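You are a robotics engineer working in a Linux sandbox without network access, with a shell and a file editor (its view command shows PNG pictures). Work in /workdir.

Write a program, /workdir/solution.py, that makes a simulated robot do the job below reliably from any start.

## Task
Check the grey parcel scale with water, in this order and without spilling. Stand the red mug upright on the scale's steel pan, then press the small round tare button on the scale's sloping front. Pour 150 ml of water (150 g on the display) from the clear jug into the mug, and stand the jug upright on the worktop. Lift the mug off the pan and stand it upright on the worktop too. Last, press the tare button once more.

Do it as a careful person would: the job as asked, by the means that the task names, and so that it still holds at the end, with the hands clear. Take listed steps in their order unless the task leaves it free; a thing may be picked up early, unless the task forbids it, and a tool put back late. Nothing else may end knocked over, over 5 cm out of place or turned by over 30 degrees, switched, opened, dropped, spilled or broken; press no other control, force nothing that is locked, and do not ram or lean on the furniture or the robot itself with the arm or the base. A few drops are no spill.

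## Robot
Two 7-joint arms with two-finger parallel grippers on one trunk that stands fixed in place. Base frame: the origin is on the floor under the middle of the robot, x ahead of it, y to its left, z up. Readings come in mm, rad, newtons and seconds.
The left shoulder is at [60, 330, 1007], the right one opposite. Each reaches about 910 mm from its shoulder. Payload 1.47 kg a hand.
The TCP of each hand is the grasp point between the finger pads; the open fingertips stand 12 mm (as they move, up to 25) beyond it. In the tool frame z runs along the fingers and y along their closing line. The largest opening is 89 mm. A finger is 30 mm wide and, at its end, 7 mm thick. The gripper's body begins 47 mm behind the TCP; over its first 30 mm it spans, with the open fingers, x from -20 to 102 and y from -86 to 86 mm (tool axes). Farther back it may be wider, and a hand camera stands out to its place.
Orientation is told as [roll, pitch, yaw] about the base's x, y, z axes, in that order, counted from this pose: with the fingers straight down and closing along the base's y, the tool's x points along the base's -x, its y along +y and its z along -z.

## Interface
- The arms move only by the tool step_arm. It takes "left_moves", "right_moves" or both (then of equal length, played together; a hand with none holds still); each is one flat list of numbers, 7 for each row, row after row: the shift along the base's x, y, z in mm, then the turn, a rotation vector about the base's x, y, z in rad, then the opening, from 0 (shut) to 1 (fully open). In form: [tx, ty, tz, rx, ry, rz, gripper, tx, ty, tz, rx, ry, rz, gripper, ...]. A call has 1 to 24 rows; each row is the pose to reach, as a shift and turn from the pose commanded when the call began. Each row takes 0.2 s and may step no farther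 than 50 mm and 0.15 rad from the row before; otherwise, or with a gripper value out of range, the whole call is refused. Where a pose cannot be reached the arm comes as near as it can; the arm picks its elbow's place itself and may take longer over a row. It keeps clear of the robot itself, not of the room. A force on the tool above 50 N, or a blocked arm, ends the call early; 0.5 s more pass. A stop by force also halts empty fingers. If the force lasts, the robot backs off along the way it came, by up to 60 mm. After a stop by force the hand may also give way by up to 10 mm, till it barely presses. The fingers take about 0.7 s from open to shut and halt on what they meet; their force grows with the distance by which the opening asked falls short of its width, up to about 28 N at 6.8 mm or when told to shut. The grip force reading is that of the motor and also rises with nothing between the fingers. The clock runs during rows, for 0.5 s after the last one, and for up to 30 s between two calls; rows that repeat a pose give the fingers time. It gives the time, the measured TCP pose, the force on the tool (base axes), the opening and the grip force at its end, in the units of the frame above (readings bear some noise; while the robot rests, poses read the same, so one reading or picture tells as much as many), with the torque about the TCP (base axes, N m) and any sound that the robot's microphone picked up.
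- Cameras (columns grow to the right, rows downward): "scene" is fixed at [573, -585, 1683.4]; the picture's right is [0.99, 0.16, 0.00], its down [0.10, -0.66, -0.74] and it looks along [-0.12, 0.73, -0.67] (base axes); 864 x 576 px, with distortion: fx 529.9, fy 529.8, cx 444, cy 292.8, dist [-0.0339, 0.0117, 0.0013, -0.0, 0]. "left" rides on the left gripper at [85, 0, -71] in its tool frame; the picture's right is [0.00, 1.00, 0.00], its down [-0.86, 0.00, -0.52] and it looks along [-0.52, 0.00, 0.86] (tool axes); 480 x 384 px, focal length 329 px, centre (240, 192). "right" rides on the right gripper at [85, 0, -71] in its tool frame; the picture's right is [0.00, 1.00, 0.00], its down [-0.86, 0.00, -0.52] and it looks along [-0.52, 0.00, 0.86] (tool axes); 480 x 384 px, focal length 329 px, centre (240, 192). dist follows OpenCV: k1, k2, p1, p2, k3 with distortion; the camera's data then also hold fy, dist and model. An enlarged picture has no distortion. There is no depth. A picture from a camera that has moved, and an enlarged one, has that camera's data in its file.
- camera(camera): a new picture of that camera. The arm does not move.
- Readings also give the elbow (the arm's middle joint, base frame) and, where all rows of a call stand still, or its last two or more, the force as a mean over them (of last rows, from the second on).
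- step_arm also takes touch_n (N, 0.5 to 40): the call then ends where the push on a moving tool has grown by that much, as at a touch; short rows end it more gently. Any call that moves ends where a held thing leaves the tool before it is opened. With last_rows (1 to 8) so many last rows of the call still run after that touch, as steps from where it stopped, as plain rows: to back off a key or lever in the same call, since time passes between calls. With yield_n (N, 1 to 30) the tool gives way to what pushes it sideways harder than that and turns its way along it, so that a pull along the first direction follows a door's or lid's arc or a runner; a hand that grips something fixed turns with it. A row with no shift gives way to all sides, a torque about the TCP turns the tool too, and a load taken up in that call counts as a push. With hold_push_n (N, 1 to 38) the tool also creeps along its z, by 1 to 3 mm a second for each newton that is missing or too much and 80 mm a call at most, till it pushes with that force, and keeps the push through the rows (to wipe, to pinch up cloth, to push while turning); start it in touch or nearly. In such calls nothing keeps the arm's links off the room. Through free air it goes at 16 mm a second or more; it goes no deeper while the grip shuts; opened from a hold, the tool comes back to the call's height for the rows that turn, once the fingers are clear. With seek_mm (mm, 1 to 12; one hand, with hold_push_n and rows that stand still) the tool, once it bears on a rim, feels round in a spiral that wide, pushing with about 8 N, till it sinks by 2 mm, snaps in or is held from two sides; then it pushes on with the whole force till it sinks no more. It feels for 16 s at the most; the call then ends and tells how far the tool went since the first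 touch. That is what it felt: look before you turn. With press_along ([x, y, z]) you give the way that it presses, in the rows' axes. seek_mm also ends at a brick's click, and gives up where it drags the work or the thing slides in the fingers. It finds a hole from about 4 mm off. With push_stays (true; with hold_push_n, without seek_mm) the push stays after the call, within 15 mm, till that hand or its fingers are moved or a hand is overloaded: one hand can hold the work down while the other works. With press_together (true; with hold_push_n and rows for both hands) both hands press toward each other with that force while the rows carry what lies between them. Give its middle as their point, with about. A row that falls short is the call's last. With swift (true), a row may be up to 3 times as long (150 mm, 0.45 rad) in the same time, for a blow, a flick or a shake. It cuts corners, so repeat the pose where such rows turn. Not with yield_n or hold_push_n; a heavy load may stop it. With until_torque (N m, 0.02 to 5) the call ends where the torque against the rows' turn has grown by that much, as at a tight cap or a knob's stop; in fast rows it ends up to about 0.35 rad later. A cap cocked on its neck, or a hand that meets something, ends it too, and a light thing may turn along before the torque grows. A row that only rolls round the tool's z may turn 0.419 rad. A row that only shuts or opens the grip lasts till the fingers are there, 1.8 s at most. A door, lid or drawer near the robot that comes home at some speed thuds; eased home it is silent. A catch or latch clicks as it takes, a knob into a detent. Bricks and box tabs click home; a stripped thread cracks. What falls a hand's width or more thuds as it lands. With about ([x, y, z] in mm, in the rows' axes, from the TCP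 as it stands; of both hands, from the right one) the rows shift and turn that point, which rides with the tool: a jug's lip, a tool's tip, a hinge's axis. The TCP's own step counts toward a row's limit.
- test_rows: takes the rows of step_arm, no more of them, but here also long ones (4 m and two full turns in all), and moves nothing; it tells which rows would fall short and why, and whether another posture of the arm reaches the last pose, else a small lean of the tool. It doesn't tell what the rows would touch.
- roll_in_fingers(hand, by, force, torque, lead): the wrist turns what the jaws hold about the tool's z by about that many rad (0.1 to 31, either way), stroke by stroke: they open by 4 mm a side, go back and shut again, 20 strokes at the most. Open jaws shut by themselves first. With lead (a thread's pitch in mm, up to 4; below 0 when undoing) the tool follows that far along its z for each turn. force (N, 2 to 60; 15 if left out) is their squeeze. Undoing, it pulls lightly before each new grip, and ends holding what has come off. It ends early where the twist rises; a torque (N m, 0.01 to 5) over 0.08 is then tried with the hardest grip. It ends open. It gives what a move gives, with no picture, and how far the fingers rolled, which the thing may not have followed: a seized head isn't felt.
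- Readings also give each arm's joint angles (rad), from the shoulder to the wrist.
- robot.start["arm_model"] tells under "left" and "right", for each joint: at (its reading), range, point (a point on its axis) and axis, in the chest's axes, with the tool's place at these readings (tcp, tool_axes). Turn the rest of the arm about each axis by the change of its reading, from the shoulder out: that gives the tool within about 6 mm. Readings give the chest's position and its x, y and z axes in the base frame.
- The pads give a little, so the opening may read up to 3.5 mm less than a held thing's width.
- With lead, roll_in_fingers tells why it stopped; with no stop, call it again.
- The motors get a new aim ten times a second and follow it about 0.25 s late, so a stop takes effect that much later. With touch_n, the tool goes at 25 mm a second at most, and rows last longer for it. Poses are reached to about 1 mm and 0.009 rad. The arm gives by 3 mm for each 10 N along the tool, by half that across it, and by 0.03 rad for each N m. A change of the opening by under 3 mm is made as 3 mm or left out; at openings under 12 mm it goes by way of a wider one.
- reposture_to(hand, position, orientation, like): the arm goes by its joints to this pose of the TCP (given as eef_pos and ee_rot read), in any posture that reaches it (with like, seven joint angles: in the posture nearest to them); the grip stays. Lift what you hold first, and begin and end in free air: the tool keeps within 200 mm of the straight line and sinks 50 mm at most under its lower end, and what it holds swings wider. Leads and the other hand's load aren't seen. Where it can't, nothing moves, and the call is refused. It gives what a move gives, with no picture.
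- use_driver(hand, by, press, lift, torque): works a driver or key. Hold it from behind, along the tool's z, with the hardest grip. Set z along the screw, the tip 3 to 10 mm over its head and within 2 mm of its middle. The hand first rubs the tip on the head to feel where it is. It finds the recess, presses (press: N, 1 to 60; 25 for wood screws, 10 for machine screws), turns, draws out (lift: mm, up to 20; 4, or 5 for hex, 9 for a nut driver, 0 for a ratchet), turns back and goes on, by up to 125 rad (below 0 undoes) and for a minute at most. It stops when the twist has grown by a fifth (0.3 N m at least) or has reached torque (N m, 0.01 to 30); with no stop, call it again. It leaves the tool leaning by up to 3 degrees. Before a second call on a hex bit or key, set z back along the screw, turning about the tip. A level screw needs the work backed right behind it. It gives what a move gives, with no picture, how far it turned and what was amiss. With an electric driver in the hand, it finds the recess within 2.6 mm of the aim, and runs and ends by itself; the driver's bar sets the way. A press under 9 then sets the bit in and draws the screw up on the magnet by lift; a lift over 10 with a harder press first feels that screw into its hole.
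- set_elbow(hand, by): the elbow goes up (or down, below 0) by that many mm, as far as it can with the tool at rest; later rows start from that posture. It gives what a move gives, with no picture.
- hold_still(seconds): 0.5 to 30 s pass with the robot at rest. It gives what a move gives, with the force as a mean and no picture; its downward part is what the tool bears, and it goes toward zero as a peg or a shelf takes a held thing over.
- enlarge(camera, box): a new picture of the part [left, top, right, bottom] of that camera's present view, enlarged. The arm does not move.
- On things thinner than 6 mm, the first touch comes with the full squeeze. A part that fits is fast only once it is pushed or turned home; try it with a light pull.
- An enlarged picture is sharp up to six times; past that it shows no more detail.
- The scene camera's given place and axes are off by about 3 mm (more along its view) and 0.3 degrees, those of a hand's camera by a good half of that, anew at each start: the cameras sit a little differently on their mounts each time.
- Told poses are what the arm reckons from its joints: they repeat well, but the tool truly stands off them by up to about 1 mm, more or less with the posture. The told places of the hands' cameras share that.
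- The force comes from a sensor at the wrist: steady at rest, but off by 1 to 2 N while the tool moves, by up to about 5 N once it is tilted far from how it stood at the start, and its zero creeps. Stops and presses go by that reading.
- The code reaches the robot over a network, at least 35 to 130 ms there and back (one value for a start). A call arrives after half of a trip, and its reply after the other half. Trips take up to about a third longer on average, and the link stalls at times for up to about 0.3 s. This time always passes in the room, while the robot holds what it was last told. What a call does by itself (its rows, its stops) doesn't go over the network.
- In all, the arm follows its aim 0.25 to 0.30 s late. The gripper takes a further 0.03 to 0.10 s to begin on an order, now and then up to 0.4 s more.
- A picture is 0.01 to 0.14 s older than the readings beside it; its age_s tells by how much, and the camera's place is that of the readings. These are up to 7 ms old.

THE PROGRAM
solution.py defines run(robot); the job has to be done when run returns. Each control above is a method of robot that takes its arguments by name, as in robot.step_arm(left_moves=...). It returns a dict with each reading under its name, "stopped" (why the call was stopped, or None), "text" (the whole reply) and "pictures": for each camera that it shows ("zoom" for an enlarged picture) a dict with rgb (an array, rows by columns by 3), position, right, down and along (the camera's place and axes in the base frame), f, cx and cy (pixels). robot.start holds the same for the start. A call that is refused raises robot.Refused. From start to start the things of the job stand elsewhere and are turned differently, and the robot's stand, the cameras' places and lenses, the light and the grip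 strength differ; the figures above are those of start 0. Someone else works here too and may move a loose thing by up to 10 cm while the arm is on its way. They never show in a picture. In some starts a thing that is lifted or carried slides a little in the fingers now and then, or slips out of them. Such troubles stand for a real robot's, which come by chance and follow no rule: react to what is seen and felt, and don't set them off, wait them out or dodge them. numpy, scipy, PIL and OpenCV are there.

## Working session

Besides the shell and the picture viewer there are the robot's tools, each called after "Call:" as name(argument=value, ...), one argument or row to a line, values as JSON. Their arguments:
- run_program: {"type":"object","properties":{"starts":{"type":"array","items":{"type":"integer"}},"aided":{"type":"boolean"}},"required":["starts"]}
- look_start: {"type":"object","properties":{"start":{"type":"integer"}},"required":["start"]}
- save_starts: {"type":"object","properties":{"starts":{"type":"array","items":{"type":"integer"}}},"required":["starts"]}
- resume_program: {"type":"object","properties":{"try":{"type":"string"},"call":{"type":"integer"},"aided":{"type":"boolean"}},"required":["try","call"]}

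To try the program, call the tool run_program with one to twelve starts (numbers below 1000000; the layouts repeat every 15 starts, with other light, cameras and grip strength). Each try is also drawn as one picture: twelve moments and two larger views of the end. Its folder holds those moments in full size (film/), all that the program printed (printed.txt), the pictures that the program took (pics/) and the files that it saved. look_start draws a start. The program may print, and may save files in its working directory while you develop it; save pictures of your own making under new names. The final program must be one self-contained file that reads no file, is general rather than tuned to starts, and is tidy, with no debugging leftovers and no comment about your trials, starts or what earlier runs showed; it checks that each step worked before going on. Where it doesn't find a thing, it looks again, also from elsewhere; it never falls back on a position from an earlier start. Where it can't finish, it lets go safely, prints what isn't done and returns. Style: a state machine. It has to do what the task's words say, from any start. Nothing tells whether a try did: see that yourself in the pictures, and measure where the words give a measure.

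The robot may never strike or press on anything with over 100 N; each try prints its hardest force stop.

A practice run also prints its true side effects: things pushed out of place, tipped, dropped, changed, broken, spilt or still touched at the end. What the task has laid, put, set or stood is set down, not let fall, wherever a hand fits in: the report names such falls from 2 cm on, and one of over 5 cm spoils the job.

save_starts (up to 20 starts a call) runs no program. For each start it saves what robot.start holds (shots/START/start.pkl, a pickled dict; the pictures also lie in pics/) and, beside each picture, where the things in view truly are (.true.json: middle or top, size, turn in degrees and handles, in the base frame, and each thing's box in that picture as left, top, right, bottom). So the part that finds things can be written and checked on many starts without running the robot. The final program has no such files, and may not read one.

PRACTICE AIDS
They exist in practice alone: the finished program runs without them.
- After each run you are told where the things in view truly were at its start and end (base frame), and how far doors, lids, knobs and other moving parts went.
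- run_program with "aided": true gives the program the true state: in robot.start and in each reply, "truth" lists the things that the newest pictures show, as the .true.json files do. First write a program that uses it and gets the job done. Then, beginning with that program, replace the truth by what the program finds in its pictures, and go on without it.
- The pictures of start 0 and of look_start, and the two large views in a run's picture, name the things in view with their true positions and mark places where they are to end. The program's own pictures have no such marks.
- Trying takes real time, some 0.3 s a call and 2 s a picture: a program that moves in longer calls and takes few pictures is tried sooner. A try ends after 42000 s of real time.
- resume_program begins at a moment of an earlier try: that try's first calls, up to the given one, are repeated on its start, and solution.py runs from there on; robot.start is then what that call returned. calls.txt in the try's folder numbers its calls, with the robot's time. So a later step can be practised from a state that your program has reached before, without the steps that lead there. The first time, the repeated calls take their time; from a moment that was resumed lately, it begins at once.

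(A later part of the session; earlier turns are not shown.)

```bash
cd /workdir && cat src/m_job.py
```

```text
# ---------------------------------------------------------------- the job

RIMS = {"mug": circle(MUG_RADIUS, MUG_HEIGHT, 24), "jug": circle(JUG_RADIUS, JUG_HEIGHT, 24)}
TEXT_POINTS = WINDOW + np.array([[x, 0, z] for x in (-50, -17, 17, 50) for z in (-16, 16)])
EMPTY_JUG_GRAMS = 890
WATER_HELD = ((0, 25, 75, 145, 235, 330, 440, 550, 790, 1160), (89, 86, 83, 80, 77, 74, 71, 68, 62, 50))  # ml at tilts
ML_PER_DEGREE = 30
JUG_SAG = 13                        # degrees by which the upright jug sags in the fingers
TOLERANCE = 5


class Job:
    """The steps of the job. Each state does its step, checks it and returns the name of the next state."""

    def __init__(self, robot):
        self.rig = Rig(robot)
        self.eyes = Eyes(self.rig)
        self.scale = None
        self.worktop = min(self.rig.tool(hand)[2, 3] for hand in HANDS) - 70    # till it is seen, the hands keep high
        self.things = {}                    # poses of the mug and the jug as last seen standing
        self.mug_home = None                # where the mug stood on the worktop
        self.parked = set()
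        self.way = None                     # the way that a hand is on
        self.retreat = None                 # how that hand gets clear, while it is close to something
        self.load = None                    # name of what it holds
        self.trail = []                     # the poses through which it has carried that
        self.unladen = 0.0                  # its force reading without the load
        self.water = 0.0                    # ml in the jug, by its weight
        self.held = None                    # the jug's pose in the tool's frame, as last seen
        self.display_camera = None
        self.poured = False

    # ------------------------------------------------ planning and moving

    def room(self, hand, swept=()):
        others = np.vstack([self.rig.balls(other(hand)), *swept]) + [0, 0, 0, 15]
        return Room(self.scale, self.worktop, self.things, others)

    def ranked(self, hand, ways, room=None):
        return rank_ways(self.rig.arms[hand], hand, room or self.room(hand), ways, self.rig.joints(hand))

    def go_to(self, hand, ways, room=None):
        """Goes to the beginning of the first of the ranked ways that can be reached, and returns that way."""
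        arm, room = self.rig.arms[hand], room or self.room(hand)
        for way in ways[:4]:
            def will_do(q, caution=1.0):
                return np.abs(q - way.posture).max() < 0.8 and bool(rank_ways(arm, hand, room, [way], q, True, caution))

            self.parked.discard(hand)
            self.rig.grip(hand, min(way.opening, self.rig.opening[hand]))
            try:
                self.rig.go_to_posture(hand, room, way.posture, will_do)
            except NoWay:
                continue
            if will_do(self.rig.joints(hand), 0.3):
                self.rig.grip(hand, way.opening)
                return way
        raise NoWay(f"no way for the {hand} arm")

    def park(self, hand):
        if hand not in self.parked:
            self.go_to(hand, self.ranked(hand, rest_ways(self.rig.arms[hand])))
            self.parked.add(hand)

    def hands_by_nearness(self, point):
        return sorted(HANDS, key=lambda hand: np.linalg.norm(self.rig.arms[hand].shoulder - point))

    def begin(self, plan, purpose):
        """Puts one hand at the beginning of the best way that plan(hand) gives, with the other hand out of its way."""
        for hand in self.hands_by_nearness(self.scale[:3, 3]):
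            self.park(other(hand))
            try:
                self.way = self.go_to(hand, plan(hand))
            except NoWay:
                continue
            return self.way
        raise Trouble(f"neither arm has a way to {purpose}")

    def draw_back(self):
        self.rig.move(self.way.hand, [self.retreat @ self.rig.aim[self.way.hand]], mm=15)
        self.retreat = None

    # ------------------------------------------------ looking

    def look_from(self, points, toward, distances, skip, cone=40, swept=()):
        """Takes a free hand to where its camera sees the points, and returns the hand."""
        busy = self.way.hand if self.load else None
        for hand in (hand for hand in self.hands_by_nearness(points.mean(0)) if hand != busy):
            if not busy:
                self.park(other(hand))
            room = self.room(hand, swept)
            try:
                self.go_to(hand, self.ranked(hand, look_ways(room, points, toward, distances, skip, cone), room), room)
            except NoWay:
                continue
            return hand
        return None

    def vantages(self, point):
        """Directions from which to look at a thing: steeply from the robot's side, then from its left and right."""
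        back = bearing(-point)
        return [apply(turn(Z, back + swing) @ turn(Y, -height), X) for swing, height in ((0, 62), (70, 55), (-70, 55))]

    def glance(self, name, cameras=CAMERAS, least=0.4):
        """Where the thing stands, by the cameras as they are; None if none of them finds it."""
        guess = self.things[name]
        for view in self.eyes.pictures(apply(guess, RIMS[name]), 210, least, cameras):
            seen = (find_mug if name == "mug" else find_jug)(view, guess, self.scale, self.worktop)
            if seen is not None:
                self.things[name] = seen
                return seen
        return None

    def inspect(self, name):
        """Where the thing stands, by a close look with a hand's camera; further looks come from elsewhere."""
        rim = apply(self.things[name], RIMS[name][::3] * [1.9, 1.9, 1])
        for toward, distances in zip(self.vantages(rim.mean(0)), ((300, 380), (380, 460), (380, 460))):
            hand = self.look_from(rim, toward, distances, (name,), cone=30)
            if hand and self.glance(name, (hand,)) is not None:
                return self.things[name]
        if self.glance(name) is None:
            raise Trouble(f"the {name} isn't seen standing anywhere")
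        return self.things[name]

    def find(self, name):
        seen = self.glance(name)
        return self.inspect(name) if seen is None else seen

    def search(self, finder, what):
        """Searches whole pictures: the scene camera's, then the hands' from several places."""
        found = finder(self.eyes.picture("scene"))
        for hand, (ahead, swing) in itertools.product(HANDS, ((520, 0), (620, 45), (620, -45))):
            if found is not None:
                break
            spot = np.array([[ahead, self.rig.arms[hand].shoulder[1] / 2, self.rig.arms[hand].shoulder[2]]])
            looker = self.look_from(spot, apply(turn(Z, 180 + swing) @ turn(Y, -55), X), (520, 620), ("unseen",))
            found = finder(self.eyes.picture(looker)) if looker else None
        if found is None:
            raise Trouble(f"the {what} isn't found")
        return found

    def refresh_scale(self):
        for view in self.eyes.pictures(apply(self.scale, PAN_CORNERS), 330, 0.5, ("scene",)):
            seen = find_scale(view, self.scale, self.worktop)
            self.scale = self.scale if seen is None else seen

    def find_display_camera(self, swept=()):
        """A camera that reads the display past the arm's balls in swept, and the reading."""
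        text, front = apply(self.scale, TEXT_POINTS), -self.scale[:3, 1]
        for camera in CAMERAS:
            view = self.eyes.outlook(camera)
            view.blinds = np.vstack([view.blinds, *swept])
            steady = not (self.load and camera == self.way.hand)
            if steady and unit(view.eye - text.mean(0)) @ front > 0.35 and view.sees(text, spare=12).all():
                grams = self.eyes.grams(camera, self.scale)
                if grams is not None:
                    return camera, grams
        for swing, rise, cone in ((0, 0.3, 55), (40, 0.6, 40), (-40, 0.6, 40)):
            toward = apply(turn(Z, swing), front) + rise * Z
            hand = self.look_from(text, toward, (450, 600, 750, 900), ("display", "post", "wall"), cone, swept)
            grams = self.eyes.grams(hand, self.scale) if hand else None
            if grams is not None:
                return hand, grams
        raise Trouble("the display can't be read")

    def mug_is_on_pan(self):
        return bool(np.all(np.abs(apply(inv(self.scale), self.things["mug"][:3, 3])) < [125, 85, 25]))

    # ------------------------------------------------ taking and setting down

    def close_in(self, name, stages):
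        """Brings the open fingers round the thing, with a look before each stage and before they shut."""
        way, planned = self.way, self.things[name]
        take = way.take
        for distance in (*stages, None):
            seen = self.glance(name, least=0.25)
            if seen is not None:
                turned = wrap(heading_of(seen) - heading_of(planned)) if name == "jug" else 0
                better = shift(seen[:3, 3] - planned[:3, 3]) @ turn(Z, turned, planned[:3, 3]) @ way.take
                if np.linalg.norm(better[:3, 3] - take[:3, 3]) > (12 if distance else 8) or abs(turned) > 10:
                    raise Trouble(f"the {name} has been moved")
                take = better if distance is not None else take
            if distance is not None:
                self.retreat = shift(-(STAND_OFF - distance) * take[:3, 2])
                self.rig.move(way.hand, [back_off(take, distance)], mm=8, touch_n=4)
        return take

    def pick_up(self, name, stages, widths, least_weight):
        hand = self.way.hand
        self.unladen = self.rig.borne(hand)
        take = self.close_in(name, stages)
        self.rig.grip(hand, 0)
        if not widths[0] < self.rig.width(hand) < widths[1]:
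            raise Trouble(f"the fingers have missed the {name}")
        self.load, self.trail = name, [take]
        del self.things[name]
        self.carry([raised(take, 15), *self.way.legs["lift"].poses[name == "jug":]], mm=10, degrees=2)
        weight = self.rig.borne(hand) - self.unladen
        if weight < least_weight:
            raise Trouble(f"the {name} has not come up with the hand")
        return weight

    def carry(self, poses, **pace):
        self.trail += poses
        self.rig.move(self.way.hand, poses, **pace)
        if not self.holds():
            raise Trouble(f"the {self.load} has slipped out of the fingers")

    def holds(self):
        return self.rig.width(self.way.hand) > (1.0 if self.way.opening < HANDLE_OPENING else 8)

    def carry_back(self, to):
        """Goes back along the trail, as far as its pose number to."""
        here = self.rig.aim[self.way.hand]
        apart = [np.linalg.norm(d) + 300 * np.linalg.norm(w) for d, w in (step_between(here, T) for T in self.trail)]
        back = self.trail[to:max(int(np.argmin(apart)), to) + 1][::-1]
        self.rig.move(self.way.hand, back, mm=18, degrees=3)
        self.trail = self.trail[:to + 1]

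    def lower(self, rest, sag=0):
        """Lowers the load to about the tool pose rest, till the ground bears it; it is tipped back by its sag."""
        hand, height, share = self.way.hand, 40, 1.0

        def tool():
            return raised(rest @ self.way.held @ turn(Y, sag * share, HANDLE_BAR) @ inv(self.way.held), height)

        self.rig.move(hand, [tool()], mm=10, degrees=2)
        weight = max(self.rig.borne(hand) - self.unladen, 2.0)
        for height in (*range(36, 18, -4), *range(18, -25, -2)):
            if self.rig.step(hand, [tool()]):
                break
            share = min(share, (-self.rig.read(hand, "contact_force")[2] - self.unladen) / weight)
            if share < 0.05:
                return
        raise Trouble(f"the {self.load} has found no ground")

    def set_down_mug(self, put):
        self.lower(put)
        self.release(put)

    def set_down_jug(self):
        self.carry_back(2)
        self.lower(self.trail[0], JUG_SAG)
        self.release(self.trail[0])

    def release(self, rest):
        """Opens the fingers and draws them back: level out of the jug's handle, along the tool from the mug."""
        hand, name = self.way.hand, self.load
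        self.things[name], self.load = rest @ self.way.held, None
        self.rig.grip(hand, LOOSE_OPENING if name == "jug" else self.way.opening)
        out = -unit(rest[:3, 2] * [1, 1, name == "mug"])
        self.retreat = shift(-STAND_OFF * rest[:3, 2] - 45 * out)
        clear = shift(45 * out) @ pose(rest[:3, :3], self.rig.aim[hand][:3, 3])
        for _ in range(6):
            free = self.rig.read(hand, "contact_force")
            if not self.rig.follow(hand, [clear], mm=5, touch_n=2.5):
                break
            push = self.rig.read(hand, "contact_force") - free
            aside = shift(3 * unit(push - out * (push @ out) - 0.3 * Z))
            self.rig.step(hand, [aside @ self.rig.aim[hand]])
            clear = aside @ clear
        self.draw_back()

    def let_go(self):
        """After a trouble: stands what is held where it was taken from, and gets the hand clear."""
        if self.load and self.holds():
            try:
                if self.load == "jug":
                    self.set_down_jug()
                else:
                    self.carry_back(2)
                    self.set_down_mug(self.trail[0])
            except Trouble as trouble:
                print(f"while setting the {self.load} down: {trouble}")
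        if self.load:
            self.release(self.trail[0])
        if self.retreat is not None:
            self.rig.grip(self.way.hand, self.way.opening)
            self.draw_back()

    # ------------------------------------------------ the states

    def survey(self):
        for hand in HANDS:
            self.park(hand)
        mug = self.things["mug"] = self.search(lambda view: find_mug(view, None, None, None), "mug")
        self.scale = self.search(lambda view: find_scale(view, None, mug[2, 3]), "scale")
        self.worktop = self.scale[2, 3] - PAN_HEIGHT
        jug_space = apply(self.scale, [0, -330, JUG_HEIGHT - PAN_HEIGHT])
        jug = find_jug(self.eyes.picture("scene", jug_space, 300), None, self.scale, self.worktop)
        self.things["jug"] = standing(jug_space - JUG_HEIGHT * Z, 0) if jug is None else jug
        from_afar = self.glance("mug", ("scene",))
        mug = self.inspect("mug")
        if from_afar is not None and np.linalg.norm(from_afar[:3, 3] - mug[:3, 3]) < 18:
            self.eyes.scene_error += from_afar[:3, 3] - mug[:3, 3]
        self.worktop, self.mug_home = mug[2, 3], mug[:3, 3]
        self.refresh_scale()
        self.inspect("jug")
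        return "take_mug"

    def mug_spots(self):
        """Places for the mug's foot, with their ground and cost: on the pan, or after the pouring on the worktop."""
        if not self.poured:
            return [(apply(self.scale, [r, b, 0]), "scale", cost) for r, b, cost in ((0, -40, 0), (60, -50, 0.6))]
        home = apply(inv(self.scale), self.mug_home)
        places = ((home[:2], 0), ((home[0], -320), 0.3), ((home[0] - 60, -300), 0.6), ((150, -310), 0.8))
        return [(apply(self.scale, [*place, -PAN_HEIGHT]), "worktop", cost) for place, cost in places]

    def take_mug(self):
        mug = self.find("mug")
        if self.mug_is_on_pan() != self.poured:
            return "tare"
        if not self.poured:
            self.mug_home = mug[:3, 3]

        def plan(hand):
            arm, room = self.rig.arms[hand], self.room(hand)
            holds = self.ranked(hand, mug_taking(arm, room), room)
            for some in (holds[:12], holds[12:30], holds[30:70]):
                ways = self.ranked(hand, [w for hold in some for w in mug_carrying(arm, room, hold, self.mug_spots())])
                if ways:
                    return ways
            return []

        way = self.begin(plan, "carry the mug")
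        self.pick_up("mug", (50, 0), (70, 85) if way.opening == FULL_OPENING else (1, 14), 1.5)
        return "stand_mug"

    def stand_mug(self):
        self.carry(self.way.legs["carry"].poses, mm=20, degrees=4)
        self.set_down_mug(self.way.put)
        self.find("mug")
        if self.mug_is_on_pan() == self.poured:
            raise Trouble("the mug doesn't stand where it should")
        return "tare"

    def tare(self):
        self.refresh_scale()
        way = self.begin(lambda hand: self.ranked(hand, press_ways(self.scale)), "press the button")
        button, normal, press = apply(self.scale, BUTTON), self.scale[:3, :3] @ SLOPE, way.press
        for view in self.eyes.pictures(button[None], 45, 1):
            seen = find_button(view, self.scale)
            if seen is not None:
                press = shift(seen - button) @ press
                break
        self.retreat = shift(self.rig.aim[way.hand][:3, 3] - way.press[:3, 3])
        self.rig.move(way.hand, [shift(15 * normal) @ press], mm=18, touch_n=8)
        for force in (6, 8, 10, 12):
            stopped = self.rig.follow(way.hand, [shift(-20 * normal) @ press], mm=2, touch_n=force)
            if not stopped or "click" in self.rig.reading["text"]:
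                break
        self.draw_back()
        grams = self.find_display_camera()[1]
        if grams != 0:
            raise Trouble(f"the display shows {grams} g after the press")
        return "clear" if self.poured else "take_jug"

    def take_jug(self):
        self.find("mug")
        if not self.mug_is_on_pan():
            return "take_mug"
        self.inspect("jug")
        self.begin(lambda hand: self.ranked(hand, pour_ways(self.rig.arms[hand], self.room(hand))), "pour")
        weight = self.pick_up("jug", (55, 0), (11, 28), 6)
        self.water = weight / 9.81e-3 - EMPTY_JUG_GRAMS
        return "aim"

    def see_held_jug(self):
        """Finds how the jug sits in the fingers, with the free hand's camera if the others don't show it."""
        hand = self.way.hand
        tool = self.rig.tool(hand)
        rim = apply(tool @ self.held, RIMS["jug"])
        for toward in (None, *self.vantages(rim.mean(0))):
            if toward is not None and not self.look_from(rim[::3], toward, (400, 520, 650), ("mug",), 50,
                                                         [carry_balls(tool @ self.held, JUG_BALLS[:24])]):
                continue
            views = list(self.eyes.pictures(rim, 110, 0.5, ("scene", other(hand))))
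            jug = fit_held_jug(views, tool @ self.way.held, tool @ self.held)
            if jug is not None:
                self.held = inv(tool) @ jug
                return
        raise Trouble("the jug's spout isn't seen")

    def pouring_tool(self, tilt, spare=0):
        return pouring_jug(self.things["mug"], self.way.heading, tilt, spare) @ inv(self.held)

    def brimming_tilt(self):
        return float(np.interp(self.water, *WATER_HELD))

    def aim(self):
        hand = self.way.hand
        self.carry(self.way.legs["carry"].poses, mm=18, degrees=3)
        self.held = self.way.held @ turn(Y, -6, HANDLE_BAR)
        self.glance("mug")
        if not self.mug_is_on_pan():
            raise Trouble("the mug has left the pan")
        self.carry([self.pouring_tool(tilt, 25) for tilt in (46, 52)], mm=10, degrees=2)
        self.see_held_jug()
        poses = [self.pouring_tool(tilt, 10) for tilt in (55, 60)] + [self.pouring_tool(t) for t in (70, 80, 90)]
        tools, links = self.rig.arms[hand].balls(self.rig.arms[hand].track(poses, self.rig.joints(hand)))
        self.display_camera, _ = self.find_display_camera([*links, *carry_balls(tools @ self.held, JUG_BALLS)])
        self.carry([self.pouring_tool(min(61, self.brimming_tilt() - 12), 8)], mm=10, degrees=2)
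        self.see_held_jug()
        return "pour"

    def grams(self):
        for _ in range(4):
            grams = self.eyes.grams(self.display_camera, self.scale)
            if grams is not None:
                return grams
        raise Trouble("the display can't be read")

    def tilt_to(self, tilt, degrees=3.0):
        now = lean_of(self.rig.aim[self.way.hand] @ self.held)
        tilts = np.linspace(now, tilt, int(abs(tilt - now) / degrees) + 2)[1:]
        if self.rig.step(self.way.hand, [self.pouring_tool(t) for t in tilts]):
            raise Trouble("the arm can't tilt the jug")

    def pour(self):
        tilt = self.brimming_tilt() - 3
        try:
            for _ in range(4):
                grams = self.grams()
                if grams >= TARGET_GRAMS - TOLERANCE:
                    break
                tilt = self.let_run(tilt, grams) - 2
                self.tilt_to(tilt - 12, 4)
                self.rig.wait(0.5)
        finally:
            self.tilt_to(55)
        grams = self.grams()
        if grams < TARGET_GRAMS - 2 * TOLERANCE:
            raise Trouble(f"only {grams} g are in the mug")
        self.poured = True
        print(f"{grams} g poured")
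        return "stand_jug"

    def let_run(self, tilt, grams):
        """Tilts on until the water that is on its way makes up the rest, ever more slowly. Returns the last tilt."""
        self.tilt_to(tilt)
        first, readings = grams, [(self.rig.reading["time"] - 1, grams)]
        for _ in range(60):
            readings.append((self.rig.reading["time"], self.grams()))
            (then, before), (now, grams) = readings[-3:][0], readings[-1]
            flow = (grams - before) / (now - then)
            if grams + flow * 0.9 >= TARGET_GRAMS - 2:
                break
            if tilt > min(self.brimming_tilt() + 12 + (grams - first) / 20, POUR_END + 5):
                raise Trouble("the water doesn't reach the mug")
            wanted = np.clip((TARGET_GRAMS - grams) / 2.8, 6, 25)
            tilt += np.clip(0.8 * flow / ML_PER_DEGREE + 0.06 * (wanted - flow), -1.5, 1.2)
            self.tilt_to(tilt)
        return tilt

    def stand_jug(self):
        self.set_down_jug()
        self.find("jug")
        return "take_mug"

    def clear(self):
        for hand in HANDS:
            self.park(hand)
        self.find("jug")
        self.find("mug")
        return "take_mug" if self.mug_is_on_pan() else "done"


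# For each state: what is left undone if it fails for good, and the state that tries it again.
STATES = {
    "survey": ("finding the mug, the jug and the scale", "survey"),
    "take_mug": ("taking the mug", "take_mug"),
    "stand_mug": ("standing the mug in its place", "take_mug"),
    "tare": ("pressing the tare button", "tare"),
    "take_jug": ("taking the jug", "take_jug"),
    "aim": ("bringing the jug over the mug", "take_jug"),
    "pour": ("pouring 150 g", "take_jug"),
    "stand_jug": ("standing the jug on the worktop", "take_mug"),
    "clear": ("the last look at the mug and the jug", "clear"),
}
MOST_STEPS, MOST_TROUBLES = 60, 5


def run(robot):
    job, state, troubles = Job(robot), "survey", collections.Counter()
    for _ in range(MOST_STEPS):
        try:
            state = getattr(job, state)()
        except Trouble as trouble:
            print(f"{STATES[state][0]}: {trouble}")
            troubles[state] += 1
            try:
                job.let_go()
            except Trouble as further:
                print(f"getting the hand clear: {further}")
            if troubles[state] >= MOST_TROUBLES:
                break
            state = STATES[state][1]
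        if state == "done":
            print("The scale is checked.")
            return
    print(f"Not done: {STATES[state][0]}, and the steps after it.")
```

```bash
cd /workdir && cat src/g_display.py src/h_fit.py src/i_jug.py src/j_mug.py src/j_scale.py
```

```text
# ---------------------------------------------------------------- reading the display

GLYPH_NAMES = "0123456789g"
GLYPH_ART = (
    "  +###+  |  .###   |  +###+  |  ++##+  |    +##+ | ####### |  .###+. |.+#++#++.| .+###+. |  +##+.  | .+##+++.",
    " +#####+ | +####   | ####### | +###### |   .###+ |.####### | +###### |+#######+| ###+### | ######+ | ###+###+",
    " ##. .## |+#+###   |.##. .##.|.##. .##.|   +###+ |.##      | ##+ .#+.|   ...##.|.##. .##.|.##. +## |.##.  ##+",
    ".##   ##.|.. +##   |...   ##.|...   ##.|  .#++#+ |.##      |.##      |     +#+ |.##   ##.|+##   ##.|.##   +#+",
    "+##   ##+|   +##   |     .##.|     +## | .## +#+ |.##+##+. |+#+.+++  |    .##  | ##+ +## |+##   ##+|+##   +#+",
    "+##   ##+|   +##   |    .##+ |   +###. | +#. +#+ |.#######.|+######+ |    ##.  | .#####. |.##. .##+|.##   ##+",
    "+##   ##+|   +##   |   +##+  |   +###+ |.#+  ##+ |.++. .##+|+##. .##.|   .##   | ##++### | +######+|.##. .##+",
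    "+##   ##+|   +##   |  +##+   |     .##+|##...##+.|      +#+|+##   ##+|   ##+   |+##   ##+|  +++.+#+| +######+",
    ".##   ##.|   +##   | +##.    |.+.   ##+|#########| ..   +#+|.##   ##+|  .##.   |+#+   +#+|      ##.|  .++.+#+",
    " ##. .## |   +##   |.##+     |+##. .##+|+++++###+|+##. .##+| ##+ .##.|  +##    |+##   ##+|.+#. +## | .+.  ##.",
    " +#####+ |+#######+|+#######+| #######.|     +#+ |.####### | +###### |  +#+    |.###+###.| ######+ | +##++## ",
    "  +###.  |+#######+|+#######+|  +###+. |     +#+ | .+###+  |  .+##+  |  +#+    | .+###+. | .+###.  |  +###+  ",
)
GLYPHS = np.array([[" .+#".index(c) for row in GLYPH_ART for c in row.split("|")[k]] for k in range(len(GLYPH_NAMES))])
GLYPHS = unit(GLYPHS - GLYPHS.mean(1, keepdims=True))


def glyphs_in(lit, step):
    """The signs in a mask of lit pixels (step mm each), as (sign, middle's column, middle's row) in mm."""
    found = []
    for x, y, width, height, area in cv2.connectedComponentsWithStats(lit.astype(np.uint8))[2][1:]:
        if 2 < height * step < 7 and 4 < width * step < 19 and area > 0.7 * width * height:
            found.append(("-", (x + width / 2) * step, (y + height / 2) * step))
        if not 14 < height * step < 28 or width > 3.3 * height:
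            continue
        joined = max(1, round(width / height / 0.77))
        for middle in x + width * (np.arange(joined) + 0.5) / joined:
            cell = cv2.getRectSubPix(lit.astype(np.float32), (round(0.75 * height), int(height)),
                                     (middle - 0.5, y + height / 2 - 0.5))
            cell = cv2.resize(cell, (9, 12), interpolation=cv2.INTER_AREA).ravel()
            likeness = GLYPHS @ unit(cell - cell.mean() + 1e-6)
            second, best = np.sort(likeness)[-2:]
            sure = best > 0.72 and best - second > 0.03
            found.append((GLYPH_NAMES[likeness.argmax()] if sure else "?", middle * step, (y + height / 2) * step))
    return found


def read_display(view, scale):
    """The grams on the display, or None."""
    step = 0.4
    face = view.flatten("green", apply(scale, WINDOW), scale[:3, 0], -scale[:3, 2], (85, 36), step)
    for threshold in (175, 205, 145, 230, 115):
        signs = glyphs_in(face > threshold, step)
        for _, column, row in (sign for sign in signs if sign[0] == "g"):
            before = sorted((u, sign) for sign, u, v in signs if -85 < u - column < -10 and -11 < v - row < 4)
            text = "".join(sign for _, sign in before)
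            spacing = np.diff([u for u, _ in before] + [column])
            if re.fullmatch(r"0|-?[1-9]\d*", text) and spacing[-1] < 31 and np.all(spacing[:-1] < 22):
                return int(text)
    return None


# ---------------------------------------------------------------- fitting models to pictures

# What a picture shows across a curve: the layer, and how well its values left of, on and right of the curve agree.
SIGNS = {
    "edge": ("brightness", lambda left, on, right: np.tanh(np.ptp([left, on, right], axis=0) / 0.2)),
    "dark line": ("brightness", lambda left, on, right: np.tanh(np.maximum(np.minimum(left, right) - on, -0.02) / 0.1)),
    "dark at left": ("brightness", lambda left, on, right: np.tanh((right - left) / 0.25)),
    "white at left": ("log green", lambda left, on, right: np.tanh((left - right) / 0.3)),
    "red at left": ("redness", lambda left, on, right: left - right),
    "red rim at right": ("warmth", lambda left, on, right: np.tanh((np.maximum(on, right) - left - 0.02) / 0.12)),
}
FREE = np.inf
Curve = collections.namedtuple("Curve", "points sign weight", defaults=(1.0,))
Fit = collections.namedtuple("Fit", "pose score share")


def stroke(a, b, n):
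    return np.linspace(a, b, n + 2)[1:-1]


def agreement(views, model, mean, candidates, reach, hide=True):
    """How well (up to 1) the pictures show the model at each of the candidate poses, and what share of it they see.

    model(eye) gives the curves for an eye in the thing's frame. They are chosen for the pose mean, and felt for
    reach mm to either side. With hide, what the robot covers there doesn't count.
    """
    total, seen, whole = np.zeros(len(candidates)), 0.0, 1e-6
    for view in views:
        for points, sign, weight in model(apply(inv(mean), view.eye)):
            layer, measure = SIGNS[sign]
            placed = apply(mean, points)
            weights = weight * (view.sees(placed, spare=-5) if hide else np.ones(len(points)))
            along = np.gradient(view.project(placed), axis=0)
            width = max(reach * view.pixels_per_mm(placed.mean(0)), 1.3)
            left = width * unit(along[:, ::-1] * [1, -1] + 1e-9)
            pixels = view.project(apply(candidates, points))
            values = measure(*(view.sample(layer, pixels + k * left, width / 2.5) for k in (1, 0, -1)))
            total = total + (values * view.contains(pixels, 2)) @ weights
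            seen, whole = seen + weights.sum(), whole + np.sum(weight * np.ones(len(points)))
    return total / max(seen, 0.2 * whole), seen / whole


def variants(start, frame, offsets):
    """The pose start, shifted (mm) along and turned (degrees) about the axes of frame by each row of offsets."""
    moves = np.tile(np.eye(4), (len(offsets), 1, 1))
    moves[:, :3, :3], moves[:, :3, 3] = Rotation.from_rotvec(offsets[:, 3:], degrees=True).as_matrix(), offsets[:, :3]
    return frame @ moves @ inv(frame) @ start


def scatter(views, model, start, frame, extent, count, reach, keep, mark):
    """The best of many offsets within the extent, such that the thing's point mark lies in different places."""
    offsets = np.random.default_rng(0).uniform(-1, 1, (count, 6)) * extent
    candidates = variants(start, frame, offsets)
    scores, marks = agreement(views, model, start, candidates, reach, hide=False)[0], apply(candidates, mark)
    kept = []
    for _ in range(keep):
        kept.append(scores.argmax())
        scores[np.linalg.norm(marks - marks[kept[-1]], axis=1) < 3 * reach] = -FREE
    return offsets[kept]


def settle(views, model, start, frame, spread, reaches, slack=FREE, offset=np.zeros(6)):
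    """The pose near start that agrees best, by a cross-entropy search. slack tells how far it may be expected to lie."""
    rng, shape = np.random.default_rng(0), np.diag(np.square(spread, dtype=float))
    # One picture tells least about the place along its line of sight.
    sight = unit(apply(inv(frame), views[0].eye))
    shape[:3, :3] += np.outer(sight, sight) * (spread[2] / max(abs(sight[2]), 0.5)) ** 2
    shape[2, 2] -= spread[2] ** 2 - min(spread[0], spread[2]) ** 2 / 4
    for reach in reaches:
        offsets = np.vstack([offset, rng.multivariate_normal(offset, shape, 120)])
        candidates = variants(start, frame, offsets)
        scores = agreement(views, model, candidates[0], candidates, reach)[0] - 0.01 * ((offsets / slack) ** 2).sum(1)
        best = offsets[np.argsort(-scores)[:14]]
        offset, shape = best.mean(0), 0.7 * np.cov(best.T) + 0.3 * shape
    found = variants(start, frame, offset[None])
    score, share = agreement(views, model, found[0], found, reaches[-1])
    return Fit(found[0], score[0], share)


def narrowing(first, last, rounds):
    return np.geomspace(first, last, rounds)


def best_fit(fits, least_score, least_share=0.3):
    fits = [fit for fit in fits if fit.score >= least_score and fit.share >= least_share]
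    return max(fits, key=lambda fit: fit.score * min(fit.share + 0.4, 1), default=None)


# ---------------------------------------------------------------- finding the jug

SPOUT_ANGLES = np.concatenate([np.arange(-180, -36, 9.0), np.arange(-36, 36, 4.0), np.arange(36, 180, 9.0)])
JUG_RIM = np.array([apply(turn(Z, a), [-JUG_RADIUS - 12.6 * np.exp(-(a / 20) ** 2), 0, JUG_HEIGHT]) for a in SPOUT_ANGLES])
SPOUT = JUG_RIM[np.abs(SPOUT_ANGLES) < 30]
MOUTH = np.array([0, 0, JUG_HEIGHT])


def jug_ring(eye):
    return [Curve(circle(JUG_RADIUS, JUG_HEIGHT, 28), "dark line")]


def jug_rim(eye):
    return [Curve(JUG_RIM, "dark line")]


def jug_spout(eye):
    return [Curve(SPOUT, "dark line")]


def find_jug(view, guess, reach=130):
    """The pose of the jug, standing within about reach mm of the guess, by the dark line of its rim; or None."""
    fits, views = [], [view]
    for offset in scatter(views, jug_ring, guess, guess, [reach, reach, 0, 0, 0, 0], reach ** 2 // 3, 5, 4, MOUTH):
        ring = settle(views, jug_ring, guess, guess, [2, 2, 2, 0, 0, 0], narrowing(5, 3, 3), [FREE, FREE, 5, 1, 1, 1], offset)
        turned = variants(ring.pose, ring.pose, np.outer(np.arange(0, 360, 4), [0, 0, 0, 0, 0, 1]))
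        jug = max(turned, key=lambda T: agreement(views, jug_spout, T, T[None], 3.5, hide=False)[0][0])
        jug = raised(jug, guess[2, 3] - jug[2, 3])
        fits.append(settle(views, jug_rim, jug, jug, [2, 2, 3, 0, 0, 3], narrowing(4, 2.5, 7), [FREE, FREE, 5, 1, 1, FREE]))
    return best_fit(fits, 0)


# ---------------------------------------------------------------- finding the mug

MUG_HANDLE = np.array([[x, 0, z] for x, z in ((46, 78), (52, 83), (60, 82), (68, 75), (73, 62), (71, 47), (64, 33),
                                              (54, 23), (46, 18))], float)
LYING = shift(0, 0, MUG_RADIUS) @ turn(Y, 90) @ shift(-MUG_MIDDLE)


def mug_body(eye):
    """The white mouth in its red rim, and the outline of as much of the red wall as the eye sees."""
    curves, out = [], np.hypot(*eye[:2])
    mouth_seen = (eye[2] - MUG_HEIGHT) / np.linalg.norm(eye - MUG_HEIGHT * Z)
    if mouth_seen > 0.05:
        curves += [Curve(circle(MUG_RADIUS - 1, MUG_HEIGHT, 28), sign, weight * min(mouth_seen / 0.3, 1))
                   for sign, weight in (("red rim at right", 1), ("white at left", 0.4))]
    if out > MUG_RADIUS:
        near, half = bearing(eye), np.degrees(np.arccos(MUG_RADIUS / out))
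        across = np.linspace(-0.8, 0.8, 9) * half
        outline = [apply(turn(Z, near + k * half), stroke([MUG_RADIUS, 0, a], [MUG_RADIUS, 0, b], 7))
                   for k, a, b in ((1, 0, MUG_HEIGHT), (-1, MUG_HEIGHT, 0))]
        outline += [arc(MUG_RADIUS - 1.5, 3, near + across if eye[2] > 0 else near + 180 - across),
                    arc(MUG_RADIUS - 1, MUG_HEIGHT, near - across)]
        weight = min(3 * (out - MUG_RADIUS) / np.linalg.norm(eye - MUG_MIDDLE), 1)
        curves += [Curve(points, "red at left", weight) for points in outline]
    return curves


def with_handle(view, fit, guess):
    """The fit, turned about the mug's axis till the handle lies on red. What the body hides or backs doesn't count."""
    body, middle = fit.pose, apply(fit.pose, MUG_MIDDLE)
    turned = variants(body, body, np.outer(np.arange(0, 360, 4), [0, 0, 0, 0, 0, 1]))
    points = apply(turned, MUG_HANDLE)
    rays = points[..., None, :] + np.linspace(-130, 130, 27)[:, None] * unit(points - view.eye)[..., None, :]
    rays = apply(inv(body), rays) - MUG_MIDDLE
    in_body = (np.hypot(rays[..., 0], rays[..., 1]) < MUG_RADIUS + 3) & (np.abs(rays[..., 2]) < MUG_MIDDLE[2] + 3)
    counted = ~in_body.any(-1) & view.sees(points.reshape(-1, 3), spare=-8).reshape(points.shape[:2])
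    red, around = (view.sample("redness", view.project(points), mm * view.pixels_per_mm(middle)) for mm in (1.5, 9))
    score = (counted * (red - np.maximum(around, 0.25))).mean(1)
    score -= points[..., 2].min(1) < middle[2] - MUG_RADIUS
    if guess is not None:
        unmoved = np.linalg.norm(body[:3, 3] - guess[:3, 3]) < 12
        score += (0.08 if unmoved else 0.02) * turned[:, :3, 0] @ guess[:3, 0]
    score = (np.roll(score, 1) + score + np.roll(score, -1)) / 3
    return Fit(turned[score.argmax()], fit.score + 0.2 * score.max(), fit.share)


def red_patches(view):
    """The rays through the middles of the largest red patches."""
    red = cv2.morphologyEx((view.layer("redness") > 0.5).astype(np.uint8), cv2.MORPH_CLOSE, np.ones((5, 5)))
    hulls = [cv2.convexHull(c) for c in cv2.findContours(red, cv2.RETR_EXTERNAL, cv2.CHAIN_APPROX_SIMPLE)[0]]
    hulls = sorted((hull for hull in hulls if cv2.contourArea(hull) > 100), key=cv2.contourArea)
    return [view.ray(cv2.minAreaRect(hull)[0]) for hull in hulls[-3:]]


def fit_mug(view, start, slack):
    """The mug's body near the pose start, on the same ground within about slack mm."""
    frame, lying = shift(apply(start, MUG_MIDDLE)), is_lying(start)
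    offset = scatter([view], mug_body, start, frame, [50, 50, 0, 0, 0, 15 * lying], 900, 5, 1, MUG_MIDDLE)[0]
    return settle([view], mug_body, start, frame, [4, 4, slack, 0, 0, 8 * lying], narrowing(5, 1.5, 10),
                  [FREE, FREE, slack, 1, 1, FREE], offset)


def find_mug(view, grounds, slack=4, guess=None):
    """The pose of the mug on one of the grounds (heights, known within slack mm), or None."""
    places = [shift(view.eye + ray * (ground + 55 - view.eye[2]) / min(ray[2], -0.1) - 55 * Z)
              for ray, ground in itertools.product(red_patches(view), grounds)]
    fits = [fit_mug(view, start, slack) for start in places + [guess] * (guess is not None)]
    if guess is not None and (is_lying(guess) or not best_fit(fits, 0.55)):
        fits += [fit_mug(view, place @ turn(Z, a) @ LYING, slack) for place in places for a in range(0, 360, 30)]
    fits = [with_handle(view, fit, guess) for fit in fits if fit.score > (0.55 if is_lying(fit.pose) else 0.36)]
    best = best_fit(fits, 0)
    return best and best.pose


# ---------------------------------------------------------------- finding the scale and its button

BUTTON_FACE = facing(SLOPE, X, BUTTON)
GLASS = np.array([[x, WINDOW[1], z] for x, z in ((-79, 226), (79, 226), (79, 311), (-79, 311))])


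def button_disc(eye):
    return [Curve(apply(BUTTON_FACE, circle(BR, BZ, 14)), "dark at left")]
BR,BZ=9,-1

def scale_edges(eye):
    """The pan's outline, the body's edges that face the eye, the button, and the display's dark glass."""
    edges = [stroke(a, b, 12) for a, b in zip(PAN_CORNERS, np.roll(PAN_CORNERS, 1, 0))]
    edges += [stroke([-149, -200, z], [149, -200, z], 10) for z in (-66, -95) if z == -66 or eye[1] < -250]
    edges += [stroke([x, -200, -66], [x, -118, -18], 5) for x in (-149, 149)]
    edges += [stroke([x, -200, -95], [x, 0, -95], 7) for x in (-149, 149) if eye[0] / x > 1.3]
    curves = [Curve(points, "edge") for points in edges] + button_disc(eye)
    if unit(eye - WINDOW)[1] < -0.2:
        curves += [Curve(stroke(a, b, 5), "dark at left") for a, b in zip(GLASS, np.roll(GLASS, -1, 0))]
    return curves


def dark_spots(view, middle, half_size, count):
    """The places on the level plane through middle that look most like a dark spot of the button's size."""
    step = 2.0
    flat = cv2.GaussianBlur(view.flatten("brightness", middle, X, Y, (half_size, half_size), step), (0, 0), 3.5 / step)
    around = np.min([np.roll(flat, np.round(p[:2] / step).astype(int), (0, 1)) for p in circle(17, 0, 12)], 0)
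    depth = around - flat
    rows, columns = np.nonzero((depth == cv2.dilate(depth, np.ones((11, 11)))) & (depth > 0.02))
    best = np.argsort(-depth[rows, columns])[:count]
    return middle + np.column_stack([columns * step - half_size, rows * step - half_size, 0 * rows])[best]


def fit_scale(view, start, slack):
    """The scale near the pose start; its height is known within about slack mm, and it may lean a little."""
    return settle([view], scale_edges, start, start, [3, 3, slack + 2, 0.4, 1, 1.2], narrowing(7, 2, 14),
                  [FREE, FREE, slack, 1, 3, FREE])


def find_scale(view, near, slack):
    """The pose of a scale that faces the robot, within reach of the point near and on the same ground; or None."""
    starts = []
    for spot in dark_spots(view, near + (PAN_HEIGHT + BUTTON[2]) * Z, 650, 25):
        square = standing(spot, bearing(spot) - 90) @ shift(-BUTTON)
        turned = variants(square, shift(spot), np.outer(np.arange(-70, 71, 2.5), [0, 0, 0, 0, 0, 1]))
        scores = agreement([view], scale_edges, square, turned, 7, hide=False)[0]
        starts.append((scores.max(), turned[scores.argmax()]))
    starts.sort(key=lambda start: -start[0])
    best = best_fit([fit_scale(view, start, slack) for _, start in starts[:6]], LEAST_SCALE, 0.5)
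    return best and best.pose
LEAST_SCALE=0

def find_button(view, scale):
    """The middle of the button's face, close to where the scale's pose puts it; or None."""
    frame = scale @ BUTTON_FACE
    offset = scatter([view], button_disc, scale, frame, [22, 22, 0, 0, 0, 0], 900, 3, 1, BUTTON)[0]
    fit = settle([view], button_disc, scale, frame, [1.5, 1.5, 0, 0, 0, 0], narrowing(3, 1.2, 5), offset=offset)
    return apply(fit.pose, BUTTON) if best_fit([fit], 0.5, 0.6) else None
```

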